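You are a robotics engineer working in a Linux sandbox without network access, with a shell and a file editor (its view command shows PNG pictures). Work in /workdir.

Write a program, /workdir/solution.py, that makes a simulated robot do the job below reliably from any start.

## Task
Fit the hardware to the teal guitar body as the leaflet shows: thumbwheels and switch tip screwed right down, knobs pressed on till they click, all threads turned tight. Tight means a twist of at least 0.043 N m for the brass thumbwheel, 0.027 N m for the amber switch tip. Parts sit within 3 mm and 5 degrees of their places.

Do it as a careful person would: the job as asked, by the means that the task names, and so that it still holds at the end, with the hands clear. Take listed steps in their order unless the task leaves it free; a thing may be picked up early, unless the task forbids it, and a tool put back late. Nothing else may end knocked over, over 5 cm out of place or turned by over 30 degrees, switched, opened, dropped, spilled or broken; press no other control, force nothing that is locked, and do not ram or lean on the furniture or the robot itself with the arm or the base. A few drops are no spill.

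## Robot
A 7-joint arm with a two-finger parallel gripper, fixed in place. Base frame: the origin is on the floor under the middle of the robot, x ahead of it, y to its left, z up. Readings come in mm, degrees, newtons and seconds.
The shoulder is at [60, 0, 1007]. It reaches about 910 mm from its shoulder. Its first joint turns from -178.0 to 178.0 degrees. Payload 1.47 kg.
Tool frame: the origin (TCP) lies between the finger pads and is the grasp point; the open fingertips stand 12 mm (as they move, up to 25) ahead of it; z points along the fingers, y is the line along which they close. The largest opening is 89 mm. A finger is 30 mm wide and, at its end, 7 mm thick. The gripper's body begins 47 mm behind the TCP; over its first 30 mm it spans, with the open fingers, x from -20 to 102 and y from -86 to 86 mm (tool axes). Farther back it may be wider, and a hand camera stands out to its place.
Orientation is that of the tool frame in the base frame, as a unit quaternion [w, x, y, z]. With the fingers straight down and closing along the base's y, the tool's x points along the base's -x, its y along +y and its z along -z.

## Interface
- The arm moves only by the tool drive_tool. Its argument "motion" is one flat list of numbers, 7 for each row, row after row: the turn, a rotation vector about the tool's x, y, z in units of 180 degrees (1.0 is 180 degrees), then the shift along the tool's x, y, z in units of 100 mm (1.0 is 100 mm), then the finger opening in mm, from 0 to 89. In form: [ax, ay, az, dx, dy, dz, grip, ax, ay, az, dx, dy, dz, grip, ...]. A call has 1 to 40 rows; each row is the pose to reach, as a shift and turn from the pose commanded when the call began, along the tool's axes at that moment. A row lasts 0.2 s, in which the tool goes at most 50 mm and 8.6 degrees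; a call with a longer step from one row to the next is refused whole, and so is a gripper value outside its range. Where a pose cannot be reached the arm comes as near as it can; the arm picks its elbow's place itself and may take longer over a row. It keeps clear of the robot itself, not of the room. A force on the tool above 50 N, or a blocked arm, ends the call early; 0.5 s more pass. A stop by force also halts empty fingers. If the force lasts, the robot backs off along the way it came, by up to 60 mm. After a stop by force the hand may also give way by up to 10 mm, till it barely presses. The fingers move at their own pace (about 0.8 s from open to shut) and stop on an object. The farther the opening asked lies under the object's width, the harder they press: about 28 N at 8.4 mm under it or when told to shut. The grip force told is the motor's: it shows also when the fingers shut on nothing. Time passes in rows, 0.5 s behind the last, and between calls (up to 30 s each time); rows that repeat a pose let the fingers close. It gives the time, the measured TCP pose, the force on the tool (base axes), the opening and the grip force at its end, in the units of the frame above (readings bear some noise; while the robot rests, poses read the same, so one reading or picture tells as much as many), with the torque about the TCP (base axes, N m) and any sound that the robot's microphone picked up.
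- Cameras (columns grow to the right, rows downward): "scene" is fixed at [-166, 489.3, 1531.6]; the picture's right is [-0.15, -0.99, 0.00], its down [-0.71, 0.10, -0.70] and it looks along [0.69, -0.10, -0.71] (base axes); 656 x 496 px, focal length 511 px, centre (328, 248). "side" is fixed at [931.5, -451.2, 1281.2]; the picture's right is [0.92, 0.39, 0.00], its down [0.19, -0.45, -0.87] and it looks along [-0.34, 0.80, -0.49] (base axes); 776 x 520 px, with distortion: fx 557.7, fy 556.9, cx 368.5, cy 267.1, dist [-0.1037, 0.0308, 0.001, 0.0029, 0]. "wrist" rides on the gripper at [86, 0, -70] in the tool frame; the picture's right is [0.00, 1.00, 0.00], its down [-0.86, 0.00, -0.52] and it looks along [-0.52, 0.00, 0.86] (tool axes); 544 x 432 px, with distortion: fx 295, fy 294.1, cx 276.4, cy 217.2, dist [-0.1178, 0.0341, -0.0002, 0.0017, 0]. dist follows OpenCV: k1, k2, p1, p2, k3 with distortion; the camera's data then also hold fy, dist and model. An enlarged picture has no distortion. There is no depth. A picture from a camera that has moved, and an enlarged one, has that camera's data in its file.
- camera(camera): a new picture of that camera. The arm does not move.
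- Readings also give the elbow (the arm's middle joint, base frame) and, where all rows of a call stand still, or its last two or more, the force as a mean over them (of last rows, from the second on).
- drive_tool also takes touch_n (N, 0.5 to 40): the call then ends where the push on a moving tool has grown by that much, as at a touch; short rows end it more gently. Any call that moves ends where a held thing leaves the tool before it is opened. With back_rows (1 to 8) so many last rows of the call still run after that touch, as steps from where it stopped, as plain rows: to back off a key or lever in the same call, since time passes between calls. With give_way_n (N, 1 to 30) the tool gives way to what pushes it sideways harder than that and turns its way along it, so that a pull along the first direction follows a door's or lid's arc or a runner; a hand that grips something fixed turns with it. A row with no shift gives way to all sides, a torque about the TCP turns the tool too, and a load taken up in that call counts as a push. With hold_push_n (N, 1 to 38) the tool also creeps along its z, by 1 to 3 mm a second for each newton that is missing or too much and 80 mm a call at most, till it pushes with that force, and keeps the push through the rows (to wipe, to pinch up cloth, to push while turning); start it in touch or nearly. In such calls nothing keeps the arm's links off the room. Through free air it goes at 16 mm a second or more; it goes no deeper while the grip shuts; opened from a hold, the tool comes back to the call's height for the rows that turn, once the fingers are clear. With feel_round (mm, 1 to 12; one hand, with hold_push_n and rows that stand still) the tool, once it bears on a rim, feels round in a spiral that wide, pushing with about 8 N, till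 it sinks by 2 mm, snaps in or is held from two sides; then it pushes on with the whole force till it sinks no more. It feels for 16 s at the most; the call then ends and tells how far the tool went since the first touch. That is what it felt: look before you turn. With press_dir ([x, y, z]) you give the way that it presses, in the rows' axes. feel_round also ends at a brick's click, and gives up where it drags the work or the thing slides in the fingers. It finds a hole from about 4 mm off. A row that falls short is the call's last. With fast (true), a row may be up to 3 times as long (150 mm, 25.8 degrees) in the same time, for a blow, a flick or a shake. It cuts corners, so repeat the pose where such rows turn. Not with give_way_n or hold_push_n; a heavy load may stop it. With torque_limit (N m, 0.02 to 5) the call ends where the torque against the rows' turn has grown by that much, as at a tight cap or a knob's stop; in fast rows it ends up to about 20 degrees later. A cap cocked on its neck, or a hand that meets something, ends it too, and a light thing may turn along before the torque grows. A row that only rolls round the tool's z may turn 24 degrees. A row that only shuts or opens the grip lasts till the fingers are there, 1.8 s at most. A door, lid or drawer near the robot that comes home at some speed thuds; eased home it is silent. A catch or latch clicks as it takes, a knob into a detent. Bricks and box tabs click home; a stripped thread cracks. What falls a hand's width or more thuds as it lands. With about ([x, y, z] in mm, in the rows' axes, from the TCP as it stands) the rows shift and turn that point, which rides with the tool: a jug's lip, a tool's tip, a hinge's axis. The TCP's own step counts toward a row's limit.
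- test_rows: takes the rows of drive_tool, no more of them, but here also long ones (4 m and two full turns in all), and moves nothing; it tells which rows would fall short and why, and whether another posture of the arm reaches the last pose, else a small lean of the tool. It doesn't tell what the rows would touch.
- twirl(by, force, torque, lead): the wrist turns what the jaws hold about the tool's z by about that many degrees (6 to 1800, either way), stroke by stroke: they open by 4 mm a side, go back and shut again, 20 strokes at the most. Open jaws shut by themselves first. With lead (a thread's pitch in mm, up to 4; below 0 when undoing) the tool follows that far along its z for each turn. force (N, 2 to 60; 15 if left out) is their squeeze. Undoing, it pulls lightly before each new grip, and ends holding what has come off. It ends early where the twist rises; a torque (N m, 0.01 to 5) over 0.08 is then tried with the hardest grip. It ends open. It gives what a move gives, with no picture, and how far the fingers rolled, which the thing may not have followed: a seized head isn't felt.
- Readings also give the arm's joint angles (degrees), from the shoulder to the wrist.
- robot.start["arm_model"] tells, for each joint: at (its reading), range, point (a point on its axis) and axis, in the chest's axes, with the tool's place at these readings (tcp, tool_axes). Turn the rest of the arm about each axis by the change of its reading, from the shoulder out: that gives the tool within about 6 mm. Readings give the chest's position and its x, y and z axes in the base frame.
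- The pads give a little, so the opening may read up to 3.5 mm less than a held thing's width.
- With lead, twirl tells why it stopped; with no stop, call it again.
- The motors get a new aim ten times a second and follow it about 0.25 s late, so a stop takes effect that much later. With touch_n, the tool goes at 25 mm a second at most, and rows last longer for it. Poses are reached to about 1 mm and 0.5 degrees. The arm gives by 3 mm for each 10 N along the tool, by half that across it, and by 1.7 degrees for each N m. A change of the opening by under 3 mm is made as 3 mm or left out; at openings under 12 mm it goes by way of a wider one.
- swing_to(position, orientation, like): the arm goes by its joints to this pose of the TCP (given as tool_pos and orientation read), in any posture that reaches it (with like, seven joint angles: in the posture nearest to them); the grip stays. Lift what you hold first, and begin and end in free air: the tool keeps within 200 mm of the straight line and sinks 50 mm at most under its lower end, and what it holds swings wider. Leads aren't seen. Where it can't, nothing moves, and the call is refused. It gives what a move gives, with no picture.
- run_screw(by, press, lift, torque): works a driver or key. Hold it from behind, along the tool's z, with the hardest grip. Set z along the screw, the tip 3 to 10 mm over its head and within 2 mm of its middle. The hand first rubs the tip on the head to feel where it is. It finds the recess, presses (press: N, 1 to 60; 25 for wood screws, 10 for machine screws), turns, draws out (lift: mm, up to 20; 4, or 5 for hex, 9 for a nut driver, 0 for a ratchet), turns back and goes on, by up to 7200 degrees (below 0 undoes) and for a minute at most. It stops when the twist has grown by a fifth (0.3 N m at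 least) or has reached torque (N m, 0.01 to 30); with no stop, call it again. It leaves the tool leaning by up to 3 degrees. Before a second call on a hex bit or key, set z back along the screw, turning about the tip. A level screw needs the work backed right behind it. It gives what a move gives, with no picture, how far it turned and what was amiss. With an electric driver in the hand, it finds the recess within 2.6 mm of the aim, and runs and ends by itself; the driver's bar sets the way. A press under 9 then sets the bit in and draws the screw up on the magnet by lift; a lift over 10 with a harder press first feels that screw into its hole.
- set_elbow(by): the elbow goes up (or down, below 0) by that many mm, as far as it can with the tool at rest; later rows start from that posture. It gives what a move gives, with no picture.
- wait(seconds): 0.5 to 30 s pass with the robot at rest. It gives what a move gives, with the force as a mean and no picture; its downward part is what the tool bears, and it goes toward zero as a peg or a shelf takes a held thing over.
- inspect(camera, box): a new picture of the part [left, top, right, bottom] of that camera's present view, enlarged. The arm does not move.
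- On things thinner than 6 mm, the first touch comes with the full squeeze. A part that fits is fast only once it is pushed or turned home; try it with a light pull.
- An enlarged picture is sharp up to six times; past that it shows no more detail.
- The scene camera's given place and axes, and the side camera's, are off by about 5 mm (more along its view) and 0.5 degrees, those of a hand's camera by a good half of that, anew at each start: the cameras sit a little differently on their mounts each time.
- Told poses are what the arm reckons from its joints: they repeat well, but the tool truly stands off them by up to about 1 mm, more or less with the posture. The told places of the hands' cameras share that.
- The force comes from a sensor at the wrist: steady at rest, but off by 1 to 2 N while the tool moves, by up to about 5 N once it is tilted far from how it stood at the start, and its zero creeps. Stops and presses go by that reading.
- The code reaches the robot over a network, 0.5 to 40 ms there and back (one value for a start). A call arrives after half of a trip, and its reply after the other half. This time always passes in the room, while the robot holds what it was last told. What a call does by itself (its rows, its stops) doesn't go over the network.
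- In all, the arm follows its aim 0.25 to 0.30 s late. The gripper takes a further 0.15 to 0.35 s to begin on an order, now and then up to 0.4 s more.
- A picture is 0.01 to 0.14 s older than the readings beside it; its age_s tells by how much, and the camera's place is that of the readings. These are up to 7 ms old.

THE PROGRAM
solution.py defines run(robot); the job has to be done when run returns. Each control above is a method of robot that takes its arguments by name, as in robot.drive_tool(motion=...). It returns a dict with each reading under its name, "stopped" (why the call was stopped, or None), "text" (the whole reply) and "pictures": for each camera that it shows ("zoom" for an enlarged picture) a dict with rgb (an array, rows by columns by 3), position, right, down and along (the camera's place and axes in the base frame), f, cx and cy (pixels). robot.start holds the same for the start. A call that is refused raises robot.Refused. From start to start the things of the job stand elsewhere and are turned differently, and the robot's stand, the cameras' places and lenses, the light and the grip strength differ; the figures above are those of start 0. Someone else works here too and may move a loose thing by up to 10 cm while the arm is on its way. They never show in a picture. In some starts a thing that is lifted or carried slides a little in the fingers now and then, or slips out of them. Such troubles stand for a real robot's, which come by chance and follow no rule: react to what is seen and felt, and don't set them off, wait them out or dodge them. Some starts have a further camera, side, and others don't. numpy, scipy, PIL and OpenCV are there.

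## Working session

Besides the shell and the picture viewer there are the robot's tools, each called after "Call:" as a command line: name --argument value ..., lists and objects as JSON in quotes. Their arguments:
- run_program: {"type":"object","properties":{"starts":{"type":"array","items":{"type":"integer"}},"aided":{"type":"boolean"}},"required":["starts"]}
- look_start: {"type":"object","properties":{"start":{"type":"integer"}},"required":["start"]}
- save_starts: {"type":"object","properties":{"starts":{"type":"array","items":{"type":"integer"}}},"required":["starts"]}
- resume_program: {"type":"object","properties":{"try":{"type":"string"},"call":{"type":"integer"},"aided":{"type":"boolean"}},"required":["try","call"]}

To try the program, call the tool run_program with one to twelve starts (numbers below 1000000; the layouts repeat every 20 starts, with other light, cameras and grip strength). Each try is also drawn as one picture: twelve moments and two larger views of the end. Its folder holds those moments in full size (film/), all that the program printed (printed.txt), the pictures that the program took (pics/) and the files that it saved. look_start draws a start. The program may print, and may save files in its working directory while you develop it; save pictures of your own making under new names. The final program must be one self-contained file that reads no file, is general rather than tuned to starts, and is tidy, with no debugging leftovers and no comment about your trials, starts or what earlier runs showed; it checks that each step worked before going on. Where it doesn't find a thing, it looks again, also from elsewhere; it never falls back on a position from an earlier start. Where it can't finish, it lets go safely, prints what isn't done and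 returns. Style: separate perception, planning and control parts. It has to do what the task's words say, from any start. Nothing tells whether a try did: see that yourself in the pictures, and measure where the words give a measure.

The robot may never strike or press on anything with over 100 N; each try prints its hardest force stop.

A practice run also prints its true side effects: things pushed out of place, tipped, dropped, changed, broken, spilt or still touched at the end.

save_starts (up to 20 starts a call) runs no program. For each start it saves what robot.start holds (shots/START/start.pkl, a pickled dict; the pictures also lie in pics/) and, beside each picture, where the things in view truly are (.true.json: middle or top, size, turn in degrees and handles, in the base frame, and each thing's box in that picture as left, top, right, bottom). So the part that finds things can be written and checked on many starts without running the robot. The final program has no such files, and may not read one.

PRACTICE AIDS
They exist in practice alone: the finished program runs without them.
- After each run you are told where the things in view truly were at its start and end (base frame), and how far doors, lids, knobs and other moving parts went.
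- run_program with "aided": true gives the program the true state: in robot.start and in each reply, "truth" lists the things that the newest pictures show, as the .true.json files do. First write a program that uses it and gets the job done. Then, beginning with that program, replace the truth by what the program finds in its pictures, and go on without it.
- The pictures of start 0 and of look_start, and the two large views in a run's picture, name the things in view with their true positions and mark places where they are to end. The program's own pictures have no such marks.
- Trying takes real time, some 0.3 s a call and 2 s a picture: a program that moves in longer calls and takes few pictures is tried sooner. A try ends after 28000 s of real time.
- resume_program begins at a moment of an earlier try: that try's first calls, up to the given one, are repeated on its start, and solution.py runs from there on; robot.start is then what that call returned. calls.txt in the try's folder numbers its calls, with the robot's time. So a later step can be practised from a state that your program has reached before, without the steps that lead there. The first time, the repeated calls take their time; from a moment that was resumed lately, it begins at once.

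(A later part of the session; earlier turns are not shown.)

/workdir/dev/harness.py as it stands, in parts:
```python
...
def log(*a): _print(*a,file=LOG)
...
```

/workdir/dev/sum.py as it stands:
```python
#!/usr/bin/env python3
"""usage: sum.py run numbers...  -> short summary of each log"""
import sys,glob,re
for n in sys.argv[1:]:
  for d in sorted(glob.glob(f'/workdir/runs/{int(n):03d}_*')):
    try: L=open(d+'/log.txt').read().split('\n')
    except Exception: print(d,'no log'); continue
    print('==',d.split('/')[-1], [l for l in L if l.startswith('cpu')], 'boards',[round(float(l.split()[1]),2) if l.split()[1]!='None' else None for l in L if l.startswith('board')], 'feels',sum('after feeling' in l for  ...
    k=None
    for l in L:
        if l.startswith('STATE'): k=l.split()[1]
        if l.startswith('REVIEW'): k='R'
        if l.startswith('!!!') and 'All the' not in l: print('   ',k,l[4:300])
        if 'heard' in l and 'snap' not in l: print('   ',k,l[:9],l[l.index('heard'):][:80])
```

Call:
run_program --starts '[40,41,42,43,45,46]' --aided true

```text
start 40: the program ran to its end; ended at 767 s after 459 calls; force stops 0; side effects: none; picture: runs/021_start40/film.png
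truly, at the start (base frame, mm): teal guitar body middle [515.0, 356.0, 773.0], turned -46.0 degrees; black bridge pickup middle [733.0, 184.0, 761.0], turned 58.0 degrees; cream pickup ring middle [680.0, 101.0, 752.0], turned 85.0 degrees; gold neck pickup middle [876.0, 144.0, 761.0], turned -145.0 degrees; cream pickup ring middle [804.0, 65.0, 752.0], turned -177.0 degrees; six-saddle bridge middle [323.0, 621.0, 755.0], turned 48.0 degrees; black tailpiece middle [354.0, 655.0, 754.0], turned 48.0 degrees; white control plate middle [225.0, 513.0, 757.0], turned -42.0 degrees; brass thumbwheel middle [264.0, 615.0, 757.0], turned -42.0 degrees; black dome knob middle [221.0, 590.0, 757.0], turned -42.0 degrees; brass thumbwheel middle [323.0, 562.0, 757.0], turned -42.0 degrees; black dome knob middle [262.0, 553.0, 757.0], turned -42.0 degrees; amber switch tip middle [302.0, 516.0, 757.0], turned -42.0 degrees; hardware board middle [286.0, 580.0, 750.0], turned -42.0 degrees
truly, at the end (base frame, mm): teal guitar body middle [515.0, 355.0, 773.0], turned -46.0 degrees; black bridge pickup middle [506.0, 365.0, 783.0], turned 134.0 degrees; cream pickup ring middle [564.0, 304.0, 786.0], turned 134.0 degrees; gold neck pickup middle [564.0, 304.0, 783.0], turned -46.0 degrees; cream pickup ring middle [506.0, 365.0, 786.0], turned -46.0 degrees; six-saddle bridge middle [470.0, 403.0, 798.0], turned -46.0 degrees; black tailpiece middle [435.0, 439.0, 791.0], turned -46.0 degrees; white control plate middle [374.0, 350.0, 784.0], turned -46.0 degrees; brass thumbwheel middle [496.0, 428.0, 789.0], turned -69.0 degrees; black dome knob middle [340.0, 386.0, 795.0], turned -58.0 degrees; brass thumbwheel middle [443.0, 377.0, 789.0], turned -58.0 degrees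; black dome knob middle [374.0, 350.0, 795.0], turned -73.0 degrees; amber switch tip middle [409.0, 314.0, 799.0], turned -58.0 degrees; hardware board middle [286.0, 580.0, 750.0], turned -42.0 degrees; pickup board middle [764.0, 127.0, 744.0], turned -45.0 degrees; guitar hardware leaflet middle [797.0, 605.0, 873.0], turned -42.0 degrees
Trying again: the arm did not get where it was sent.
Trying again: the arm did not get where it was sent.
Trying again: the arm did not get where it was sent.
All the hardware is fitted.

start 41: the program ran to its end; ended at 1589 s after 795 calls; force stops 0; side effects: none; picture: runs/021_start41/film.png
truly, at the start (base frame, mm): teal guitar body middle [433.0, -12.0, 773.0], turned -88.0 degrees; black bridge pickup middle [514.0, -278.0, 761.0], turned -70.0 degrees; cream pickup ring middle [341.0, -308.0, 752.0], turned -81.0 degrees; gold neck pickup middle [535.0, -355.0, 761.0], turned -115.0 degrees; cream pickup ring middle [324.0, -400.0, 752.0], turned -170.0 degrees; six-saddle bridge middle [481.0, 310.0, 755.0], turned -5.0 degrees; black tailpiece middle [527.0, 306.0, 754.0], turned -5.0 degrees; white control plate middle [336.0, 323.0, 757.0], turned -95.0 degrees; brass thumbwheel middle [441.0, 354.0, 757.0], turned -95.0 degrees; black dome knob middle [395.0, 355.0, 757.0], turned -118.0 degrees; brass thumbwheel middle [434.0, 274.0, 757.0], turned -95.0 degrees; black dome knob middle [389.0, 318.0, 757.0], turned -95.0 degrees; amber switch tip middle [394.0, 245.0, 754.0], turned -85.0 degrees; hardware board middle [425.0, 315.0, 750.0], turned -95.0 degrees
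truly, at the end (base frame, mm): teal guitar body middle [421.0, -20.0, 773.0], turned -88.0 degrees; black bridge pickup middle [420.0, -7.0, 783.0], turned -88.0 degrees; cream pickup ring middle [419.0, -7.0, 794.0], turned -88.0 degrees; gold neck pickup middle [424.0, -90.0, 783.0], turned -88.0 degrees; cream pickup ring middle [420.0, -7.0, 786.0], turned -88.0 degrees; six-saddle bridge middle [481.0, 310.0, 755.0], turned -5.0 degrees; black tailpiece middle [527.0, 306.0, 754.0], turned -5.0 degrees; white control plate middle [336.0, 323.0, 757.0], turned -95.0 degrees; brass thumbwheel middle [456.0, 47.0, 789.0], turned -146.0 degrees; black dome knob middle [395.0, 355.0, 757.0], turned -118.0 degrees; brass thumbwheel middle [382.0, 45.0, 789.0], turned -104.0 degrees; black dome knob middle [390.0, 318.0, 757.0], turned -95.0 degrees; amber switch tip middle [391.0, 245.0, 754.0], turned -180.0 degrees; hardware board middle [426.0, 315.0, 750.0], turned -95.0 degrees
Trying again: the gold pickup is no longer where it was.
Trying again: the gold pickup is no longer where it was.
Trying again: the part slipped out of the fingers.
Trying again: the part slipped out of the fingers.
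Trying again: the pickup ring did not go onto its place.
Trying again: no pickup ring is to be seen.
Trying again: no pickup ring is to be seen.
Trying again: no pickup ring is to be seen.
Trying again: no pickup ring is to be seen.
Trying again: the pickup ring did not go onto its place.
Trying again: no pickup ring is to be seen.
Trying again: no pickup ring is to be seen.
Trying again: the arm did not get where it was sent.
Trying again: no pickup ring is to be seen.
Trying again: the arm did not get where it was sent.
Trying again: the arm did not get where it was sent.
Trying again: no pickup ring is to be seen.
Trying again: the arm did not get where it was sent.
Trying again: the arm did not get where it was sent.
Trying again: the arm did not get where it was sent.
Stopped: the pickup ring could not be fitted.
Not done: pickup ring, bridge, tailpiece, control plate, switch tip, knob, knob.

start 42: the program ran to its end; ended at 877 s after 486 calls; force stops 0; side effects: none; picture: runs/021_start42/film.png
truly, at the start (base frame, mm): teal guitar body middle [343.0, 389.0, 773.0], turned -42.0 degrees; black bridge pickup middle [557.0, 230.0, 761.0], turned -51.0 degrees; cream pickup ring middle [506.0, 144.0, 752.0], turned -42.0 degrees; gold neck pickup middle [716.0, 179.0, 758.0], turned -32.0 degrees; cream pickup ring middle [602.0, 112.0, 752.0], turned 35.0 degrees; six-saddle bridge middle [160.0, 669.0, 755.0], turned 45.0 degrees; black tailpiece middle [192.0, 701.0, 754.0], turned 45.0 degrees; white control plate middle [56.0, 566.0, 757.0], turned -45.0 degrees; brass thumbwheel middle [100.0, 666.0, 757.0], turned -45.0 degrees; black dome knob middle [56.0, 643.0, 757.0], turned -45.0 degrees; brass thumbwheel middle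 [157.0, 610.0, 757.0], turned -45.0 degrees; black dome knob middle [95.0, 604.0, 757.0], turned -45.0 degrees; amber switch tip middle [142.0, 557.0, 754.0], turned 94.0 degrees; hardware board middle [120.0, 629.0, 750.0], turned -45.0 degrees
truly, at the end (base frame, mm): teal guitar body middle [339.0, 381.0, 773.0], turned -41.0 degrees; black bridge pickup middle [328.0, 391.0, 783.0], turned -42.0 degrees; cream pickup ring middle [393.0, 335.0, 786.0], turned -41.0 degrees; gold neck pickup middle [393.0, 335.0, 783.0], turned -41.0 degrees; cream pickup ring middle [328.0, 391.0, 786.0], turned 138.0 degrees; six-saddle bridge middle [289.0, 425.0, 798.0], turned -41.0 degrees; black tailpiece middle [251.0, 458.0, 791.0], turned -41.0 degrees; white control plate middle [199.0, 364.0, 784.0], turned -41.0 degrees; brass thumbwheel middle [313.0, 452.0, 789.0], turned -71.0 degrees; black dome knob middle [56.0, 643.0, 757.0], turned -45.0 degrees; brass thumbwheel middle [264.0, 397.0, 789.0], turned -70.0 degrees; black dome knob middle [199.0, 364.0, 795.0], turned -74.0 degrees; amber switch tip middle [236.0, 331.0, 799.0], turned -9.0 degrees; pickup board middle [576.0, 162.0, 744.0], turned -42.0 degrees; guitar hardware leaflet middle [639.0, 648.0, 873.0], turned -41.0 degrees; green t-shirt middle [964.0, 474.0, 774.0], its own corners (two of the hem, then the upper outer ends) [[915.0, 425.0, 742.0], [955.0, 465.0, 741.0], [1050.0, 427.0, 741.0], [864.0, 490.0, 745.0]], the middle of its top edge [1032.0, 534.0, 741.0], 21% lying open
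Trying again: the fingers did not close on the part as they should.
Traceback (most recent call last):
  File "solution.py", line 2194, in run
    try: _run(SPY[0])
         ~~~~^^^^^^^^
  File "solution.py", line 2125, in run
    task()
    ~~~~^^
  File "solution.py", line 2107, in work
    self.do(step)
    ~~~~~~~^^^^^^
  File "solution.py", line 2189, in _job_do
    return _do(self,step)
  File "solution.py", line 2079, in do
    transfer = self.pick(step)
  File "solution.py", line 1939, in pick
    seen, first_view = self.find(kind)
                       ~~~~~~~~~^^^^^^
  File "solution.py", line 1917, in find
    self.look_round(apply(bench.guitar, (*spot, -BODY_HEIGHT / 2)))
    ~~~~~~~~~~~~~~~^^^^^^^^^^^^^^^^^^^^^^^^^^^^^^^^^^^^^^^^^^^^^^^^
  File "solution.py", line 1887, in look_round
    self.bench.update([self.camera.look_ahead()])
    ~~~~~~~~~~~~~~~~~^^^^^^^^^^^^^^^^^^^^^^^^^^^^
  File "solution.py", line 1120, in update
    thing = self.measure(kind, guess, views, relief, close=False)
  File "solution.py", line 1046, in measure
    fit = fit_part(kind, starts, views, close)
  File "solution.py", line 955, in fit_part
    fit = fit_shape(kind.shape, start, views, doubt, 6.0, (2.0, 1.3, 0.8, 0.5))
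  File "solution.py", line 673, in fit_shape
    matches = [matcher(edges, reach) for edges in visible if edges]
               ~~~~~~~^^^^^^^^^^^^^^
  File "solution.py", line 644, in match_shifted
    places = (edges.targets + shifts[:, None]).astype(np.float32)
              ~~~~~~~~~~~~~~^~~~~~~~~~~~~~~~~
ValueError: operands could not be broadcast together with shapes (6,2) (0,1)

start 43: the program ran to its end; ended at 755 s after 450 calls; force stops 0; side effects: none; picture: runs/021_start43/film.png
truly, at the start (base frame, mm): teal guitar body middle [428.0, 258.0, 773.0], turned -45.0 degrees; black bridge pickup middle [696.0, 140.0, 761.0], turned -86.0 degrees; cream pickup ring middle [556.0, 5.0, 752.0], turned 105.0 degrees; gold neck pickup middle [783.0, 52.0, 761.0], turned -17.0 degrees; cream pickup ring middle [624.0, -109.0, 751.0], turned 154.0 degrees; six-saddle bridge middle [217.0, 519.0, 755.0], turned 43.0 degrees; black tailpiece middle [237.0, 573.0, 754.0], turned 70.0 degrees; white control plate middle [111.0, 419.0, 757.0], turned -47.0 degrees; brass thumbwheel middle [158.0, 518.0, 757.0], turned -47.0 degrees; black dome knob middle [112.0, 496.0, 757.0], turned -47.0 degrees; brass thumbwheel middle [213.0, 459.0, 757.0], turned -47.0 degrees; black dome knob middle [160.0, 439.0, 757.0], turned 71.0 degrees; amber switch tip middle [188.0, 416.0, 757.0], turned -47.0 degrees
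truly, at the end (base frame, mm): teal guitar body middle [428.0, 257.0, 773.0], turned -45.0 degrees; black bridge pickup middle [418.0, 268.0, 783.0], turned -44.0 degrees; cream pickup ring middle [478.0, 208.0, 786.0], turned 136.0 degrees; gold neck pickup middle [479.0, 208.0, 783.0], turned -44.0 degrees; cream pickup ring middle [418.0, 268.0, 786.0], turned 135.0 degrees; six-saddle bridge middle [381.0, 304.0, 798.0], turned -45.0 degrees; black tailpiece middle [345.0, 339.0, 791.0], turned -44.0 degrees; white control plate middle [287.0, 248.0, 784.0], turned -44.0 degrees; brass thumbwheel middle [407.0, 330.0, 789.0], turned -75.0 degrees; black dome knob middle [287.0, 248.0, 795.0], turned -92.0 degrees; brass thumbwheel middle [355.0, 277.0, 789.0], turned -73.0 degrees; black dome knob middle [252.0, 283.0, 795.0], turned 56.0 degrees; amber switch tip middle [323.0, 213.0, 799.0], turned -62.0 degrees; hardware board middle [176.0, 480.0, 750.0], turned -47.0 degrees; guitar hardware leaflet middle [693.0, 463.0, 873.0], turned -54.0 degrees; pickup board middle [658.0, 21.0, 744.0], turned -45.0 degrees
Trying again: the fingers did not close on the part as they should.
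All the hardware is fitted.

start 45: the program ran to its end; ended at 909 s after 519 calls; force stops 0; side effects: none; picture: runs/021_start45/film.png
truly, at the start (base frame, mm): teal guitar body middle [463.0, 223.0, 773.0], turned -45.0 degrees; black bridge pickup middle [759.0, 64.0, 761.0], turned -139.0 degrees; cream pickup ring middle [576.0, -39.0, 752.0], turned -27.0 degrees; gold neck pickup middle [820.0, 11.0, 761.0], turned -32.0 degrees; cream pickup ring middle [736.0, -51.0, 752.0], turned -22.0 degrees; six-saddle bridge middle [253.0, 487.0, 755.0], turned 50.0 degrees; black tailpiece middle [282.0, 522.0, 754.0], turned 50.0 degrees; white control plate middle [159.0, 375.0, 757.0], turned -40.0 degrees; brass thumbwheel middle [194.0, 479.0, 757.0], turned -40.0 degrees; black dome knob middle [151.0, 452.0, 757.0], turned -40.0 degrees; brass thumbwheel middle [255.0, 428.0, 757.0], turned -40.0 degrees; black dome knob middle [194.0, 417.0, 757.0], turned -40.0 degrees; amber switch tip middle [237.0, 371.0, 754.0], turned -124.0 degrees; pickup board middle [693.0, -14.0, 744.0], turned -45.0 degrees; guitar hardware leaflet middle [746.0, 456.0, 873.0], turned -58.0 degrees; hardware board middle [217.0, 444.0, 750.0], turned -40.0 degrees
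truly, at the end (base frame, mm): teal guitar body middle [462.0, 221.0, 773.0], turned -45.0 degrees; black bridge pickup middle [453.0, 231.0, 783.0], turned -44.0 degrees; cream pickup ring middle [513.0, 172.0, 786.0], turned -44.0 degrees; gold neck pickup middle [513.0, 172.0, 783.0], turned -44.0 degrees; cream pickup ring middle [453.0, 232.0, 786.0], turned -44.0 degrees; six-saddle bridge middle [415.0, 268.0, 798.0], turned -44.0 degrees; black tailpiece middle [380.0, 303.0, 791.0], turned -45.0 degrees; white control plate middle [321.0, 212.0, 784.0], turned 135.0 degrees; brass thumbwheel middle [441.0, 294.0, 789.0], turned -68.0 degrees; black dome knob middle [321.0, 213.0, 795.0], turned -70.0 degrees; brass thumbwheel middle [389.0, 242.0, 789.0], turned -71.0 degrees; black dome knob middle [286.0, 248.0, 795.0], turned -70.0 degrees; amber switch tip middle [357.0, 178.0, 799.0], turned 144.0 degrees; hardware board middle [217.0, 444.0, 750.0], turned -40.0 degrees; guitar hardware leaflet middle [746.0, 456.0, 873.0], turned -58.0 degrees; pickup board middle [693.0, -14.0, 744.0], turned -45.0 degrees
Trying again: no pickup ring is to be seen.
Trying again: the part slipped out of the fingers.
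Trying again: the part slipped out of the fingers.
All the hardware is fitted.

start 46: the program ran to its end; ended at 1646 s after 851 calls; force stops 0; side effects: none; picture: runs/021_start46/film.png
truly, at the start (base frame, mm): teal guitar body middle [528.0, 284.0, 773.0], turned -44.0 degrees; black bridge pickup middle [758.0, 135.0, 761.0], turned -135.0 degrees; cream pickup ring middle [695.0, 50.0, 752.0], turned -47.0 degrees; gold neck pickup middle [837.0, 74.0, 761.0], turned -47.0 degrees; cream pickup ring middle [750.0, -8.0, 752.0], turned -47.0 degrees; six-saddle bridge middle [327.0, 555.0, 755.0], turned 51.0 degrees; black tailpiece middle [400.0, 505.0, 752.0], turned 132.0 degrees; white control plate middle [236.0, 441.0, 757.0], turned -39.0 degrees; brass thumbwheel middle [268.0, 545.0, 757.0], turned -39.0 degrees; black dome knob middle [227.0, 517.0, 757.0], turned -39.0 degrees; brass thumbwheel middle [331.0, 495.0, 757.0], turned -39.0 degrees; black dome knob middle [270.0, 483.0, 757.0], turned -39.0 degrees; amber switch tip middle [336.0, 445.0, 754.0], turned -125.0 degrees; hardware board middle [292.0, 511.0, 750.0], turned -39.0 degrees
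truly, at the end (base frame, mm): teal guitar body middle [460.0, 242.0, 773.0], turned -41.0 degrees; black bridge pickup middle [449.0, 252.0, 783.0], turned -41.0 degrees; cream pickup ring middle [449.0, 251.0, 786.0], turned -41.0 degrees; gold neck pickup middle [513.0, 196.0, 783.0], turned -41.0 degrees; cream pickup ring middle [514.0, 195.0, 786.0], turned -41.0 degrees; six-saddle bridge middle [410.0, 286.0, 798.0], turned -41.0 degrees; black tailpiece middle [372.0, 318.0, 791.0], turned 139.0 degrees; white control plate middle [320.0, 225.0, 786.0], turned 140.0 degrees; brass thumbwheel middle [434.0, 313.0, 789.0], turned -64.0 degrees; black dome knob middle [227.0, 517.0, 757.0], turned -39.0 degrees; brass thumbwheel middle [386.0, 257.0, 789.0], turned -35.0 degrees; black dome knob middle [270.0, 483.0, 757.0], turned -39.0 degrees; amber switch tip middle [358.0, 191.0, 801.0], turned -41.0 degrees; pickup board middle [766.0, 62.0, 744.0], turned -47.0 degrees; hardware board middle [292.0, 511.0, 750.0], turned -39.0 degrees; guitar hardware leaflet middle [816.0, 524.0, 873.0], turned -50.0 degrees
Trying again: the gold pickup does not sit in its place.
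Trying again: no gold pickup is to be seen.
Trying again: the arm did not get where it was sent.
Trying again: no gold pickup is to be seen.
Trying again: no gold pickup is to be seen.
Trying again: no gold pickup is to be seen.
Trying again: the gold pickup did not go onto its place.
Trying again: the part slipped out of the fingers.
Trying again: the switch tip does not sit in its place.
Trying again: the switch tip does not sit in its place.
Trying again: the part slipped out of the fingers.
Trying again: the arm did not get where it was sent.
Trying again: no switch tip is to be seen.
Trying again: the arm did not get where it was sent.
Trying again: the arm did not get where it was sent.
Trying again: the switch tip is no longer where it was.
Trying again: the switch tip is no longer where it was.
Stopped: the switch tip could not be fitted.
Not done: switch tip, knob, knob.
```

```bash
cd /workdir; dev/sum.py 21 22 23 24 25 26
```

```text
== 021_start40 ['cpu 53'] boards [0.78, 1.0] feels 1 rounds 1 staged 1
    4 Trying again: the arm did not get where it was sent. @ 190
    4 Trying again: the arm did not get where it was sent. @ 193
    4 Trying again: the arm did not get where it was sent. @ 196
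== 021_start41 ['cpu 192'] boards [0.76, 0.98] feels 11 rounds 155 staged 0
    3 Trying again: the gold pickup is no longer where it was. @ 162
    3 Trying again: the gold pickup is no longer where it was. @ 171
    4 Trying again: the part slipped out of the fingers. @ 215
    4 Trying again: the part slipped out of the fingers. @ 230
    4 Trying again: the pickup ring did not go onto its place. @ 324
    4 Trying again: no pickup ring is to be seen. @ 367
    4 Trying again: no pickup ring is to be seen. @ 410
    4 Trying again: no pickup ring is to be seen. @ 450
    4 Trying again: no pickup ring is to be seen. @ 491
    4 Trying again: the pickup ring did not go onto its place. @ 533
    5 Trying again: no pickup ring is to be seen. @ 600
    5 Trying again: no pickup ring is to be seen. @ 638
    5 Trying again: the arm did not get where it was sent. @ 653
    5 Trying again: no pickup ring is to be seen. @ 689
    5 Trying again: the arm did not get where it was sent. @ 700
    5 Trying again: the arm did not get where it was sent. @ 703
    5 Trying again: no pickup ring is to be seen. @ 741
    5 Trying again: the arm did not get where it was sent. @ 762
    5 Trying again: the arm did not get where it was sent. @ 777
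    5 Trying again: the arm did not get where it was sent. @ 794
    5 Stopped: the pickup ring could not be fitted. @ 794
    5 Not done: pickup ring, bridge, tailpiece, control plate, switch tip, knob, knob. @ 795
== 021_start42 ['cpu 86'] boards [0.76, 0.98] feels 3 rounds 11 staged 1
    7 Trying again: the fingers did not close on the part as they should. @ 250
    11 Traceback (most recent call last):
== 021_start43 ['cpu 50'] boards [0.72, 0.94] feels 1 rounds 1 staged 0
    9 Trying again: the fingers did not close on the part as they should. @ 289
== 021_start45 ['cpu 82'] boards [0.76, 1.0] feels 1 rounds 25 staged 0
    5 Trying again: no pickup ring is to be seen. @ 227
    7 Trying again: the part slipped out of the fingers. @ 295
    8 Trying again: the part slipped out of the fingers. @ 331
== 021_start46 ['cpu 242'] boards [0.92, 0.9] feels 11 rounds 122 staged 3
    3 Trying again: the gold pickup does not sit in its place. @ 184
    3 Trying again: no gold pickup is to be seen. @ 223
    3 Trying again: the arm did not get where it was sent. @ 248
    3 Trying again: no gold pickup is to be seen. @ 280
    3 Trying again: no gold pickup is to be seen. @ 316
    3 Trying again: no gold pickup is to be seen. @ 352
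    3 Trying again: the gold pickup did not go onto its place. @ 372
    8 Trying again: the part slipped out of the fingers. @ 553
    9 Trying again: the switch tip does not sit in its place. @ 630
    9 Trying again: the switch tip does not sit in its place. @ 666
    9    [686]  heard: thud', 'stopped in row 4: the held thing left the tool']
    9 Trying again: the part slipped out of the fingers. @ 686
    9 Trying again: the arm did not get where it was sent. @ 693
    9 Trying again: no switch tip is to be seen. @ 753
    9 Trying again: the arm did not get where it was sent. @ 769
    9 Trying again: the arm did not get where it was sent. @ 791
    9 Trying again: the switch tip is no longer where it was. @ 834
    9 Trying again: the switch tip is no longer where it was. @ 850
    9 Stopped: the switch tip could not be fitted. @ 850
    9 Not done: switch tip, knob, knob. @ 851
```

```bash
cd /workdir && cat > dev/L <<'E'
#!/bin/bash
# usage: L dir from to [width]   log lines between two call numbers
d=$(ls -d /workdir/runs/*$1* | tail -1)
awk -v a=$2 -v b=$3 -v T=${T:-0} '{ if (match($0,/^   \[[0-9]+\]/)) { n=substr($0,5,RLENGTH-5)+0 } if (n>=a && n<=b && (T || $0 !~ /^   \[T\]/)) print }' $d/log.txt | sed -E 's/^   //; s/([0-9]\.[0-9]{2})[0-9]+/\1/g; s/  +/ /g' | cut -c1-${4:-260}
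E
chmod +x dev/L; dev/L 021_start40 184 205 420
```

```text
[184] drive 12r g4.2 touch_n=5 t350.4 p[508.8,558.5,811.1] F[0.0,-0.5,0.5] T0.0 w10.4/16.4 q[40,65,15,45,1,70,-88] ['stopped in row 10: touch']
[185] wait t351.4 p[508.2,557.8,811.1] F[0.4,-0.1,-0.2] T0.01 w10.4/16.6 q[40,64,15,46,1,70,-88] 
[186] drive 6r g4.2 touch_n=5 t352.7 p[509.1,558.6,811.3] F[0.2,-0.4,0.4] T0.0 w10.4/16.0 q[40,65,15,45,1,70,-88] ['stopped in row 4: touch']
[187] wait t353.7 p[508.5,557.7,811.1] F[0.5,-0.3,-0.1] T0.01 w10.4/16.6 q[40,64,15,46,1,70,-88] 
[188] drive 3r g22.0 t355.4 p[508.5,557.7,811.1] F[0.7,-0.3,-0.3] T0.01 w21.6/0.0 q[40,64,15,46,1,70,-88] 
[189] drive 5r g22.0 t357.0 p[508.4,558.3,861.6] F[0.2,-0.2,-0.3] T0.0 w21.6/0.0 q[41,63,16,40,1,77,-86] 
===== pickup ring (0, 0)
[190] drive 20r g89.0 t358.2 p[507.5,558.0,911.5] F[0.2,-0.3,-0.2] T-0.01 w88.8/0.1 q[43,67,16,25,1,88,-85] ['out of reach, approached as far as the arm can: row 3 (row 3: the arm is stretched; short by 23.0 mm and 0.0 degrees)']
!!! Trying again: the arm did not get where it was sent. @ 190
===== pickup ring (0, 0)
[191] drive 3r g22.0 t360.1 p[507.3,557.5,911.5] F[0.4,-0.3,-0.1] T0.01 w21.6/0.1 q[43,67,16,24,1,88,-85] 
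[192] drive 5r g22.0 t361.2 p[506.6,556.0,918.7] F[0.2,-0.2,-0.5] T0.0 w21.6/0.1 q[42,65,15,26,1,88,-85] ['out of reach, approached as far as the arm can: row 1 (row 1: the arm is stretched; short by 5.0 mm and 0.0 degrees)']
[193] drive 14r g89.0 t362.7 p[505.0,554.7,929.8] F[0.5,-0.2,-0.3] T0.0 w88.8/0.1 q[43,68,15,20,1,92,-85] ['out of reach, approached as far as the arm can: row 1 (row 1: the arm is stretched; short by 13.0 mm and 0.0 degrees)']
!!! Trying again: the arm did not get where it was sent. @ 193
===== pickup ring (0, 0)
[194] drive 3r g22.0 t364.6 p[505.2,554.6,930.0] F[0.5,-0.2,-0.4] T0.01 w22.4/0.0 q[43,68,15,20,1,92,-85] 
[195] drive 5r g22.0 t365.5 p[503.4,552.9,943.0] F[-0.1,-0.1,-0.3] T0.0 w22.4/0.0 q[43,66,15,20,1,93,-84] ['out of reach, approached as far as the arm can: row 2 (row 2: the arm is stretched; short by 13.0 mm and 0.0 degrees)']
[196] drive 26r g89.0 t366.9 p[502.5,552.2,948.7] F[0.3,-0.3,-0.4] T-0.01 w88.8/0.1 q[43,64,16,24,1,91,-84] ['out of reach, approached as far as the arm can: row 1 (row 1: the arm is stretched; short by 8.0 mm and 0.0 degrees)']
!!! Trying again: the arm did not get where it was sent. @ 196
===== pickup ring (0, 0)
[197] drive 3r g22.0 t369.1 p[502.5,552.3,948.9] F[0.3,-0.4,-0.2] T-0.01 w21.6/0.1 q[43,64,16,24,1,91,-84] 
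[198] drive 5r g22.0 t370.0 p[501.5,550.6,955.1] F[0.3,-0.2,0.1] T0.01 w21.6/0.1 q[43,64,16,23,1,92,-84] ['out of reach, approached as far as the arm can: row 1 (row 1: the arm is stretched; short by 7.0 mm and 0.0 degrees)']
[199] drive 15r g89.0 t373.6 p[516.5,568.3,925.8] F[0.4,-0.3,0.1] T0.02 w88.8/0.0 q[52,51,-1,51,1,68,0] 
round [502.5 552.2 760.51] ring(312.4,-57.3,-30.0 t0 s0.80) bridg(-309.0,46.9,-27.0 t0 s0.78) tailp(-312.1,93.0,-27.7 t0 s0.81) knob(-302.7,-45.1,-24.5 t0 s0.94) tip(-247.9,-41.2,-24.5 t0 s0.88) plate(-299.3,-98.7,-24.6 t0 s0.85) knob(-357.6,-48.8,-24.5 t0 s0.85) ring(-134.0,96.0,5.9 t0 s1.00)
[201] drive 8r g89.0 t375.9 p[486.8,535.5,906.2] F[0.3,-0.9,-0.2] T0.04 w88.8/0.1 q[52,38,-1,76,0,56,0] 
examine ring(-134.0,96.0,5.9 t0 s1.00) ring(-134.0,94.8,3.8 t0 s0.99)
plan w47 f1.5 c1.4 o59/59 p0/0 r7/-4 at [479.65 528.34 806.15]
[204] drive 6r g59.0 t378.2 p[479.0,528.4,855.1] F[0.5,-0.5,-0.2] T0.0 w58.8/0.1 q[53,48,-2,65,1,67,7] 
measured ring(-134.1,94.7,4.2 t0 s0.98)
plan w47 f1.0 c1.4 o59/59 p0/0 r7/-4 at [479.53 528.36 806.08]
```

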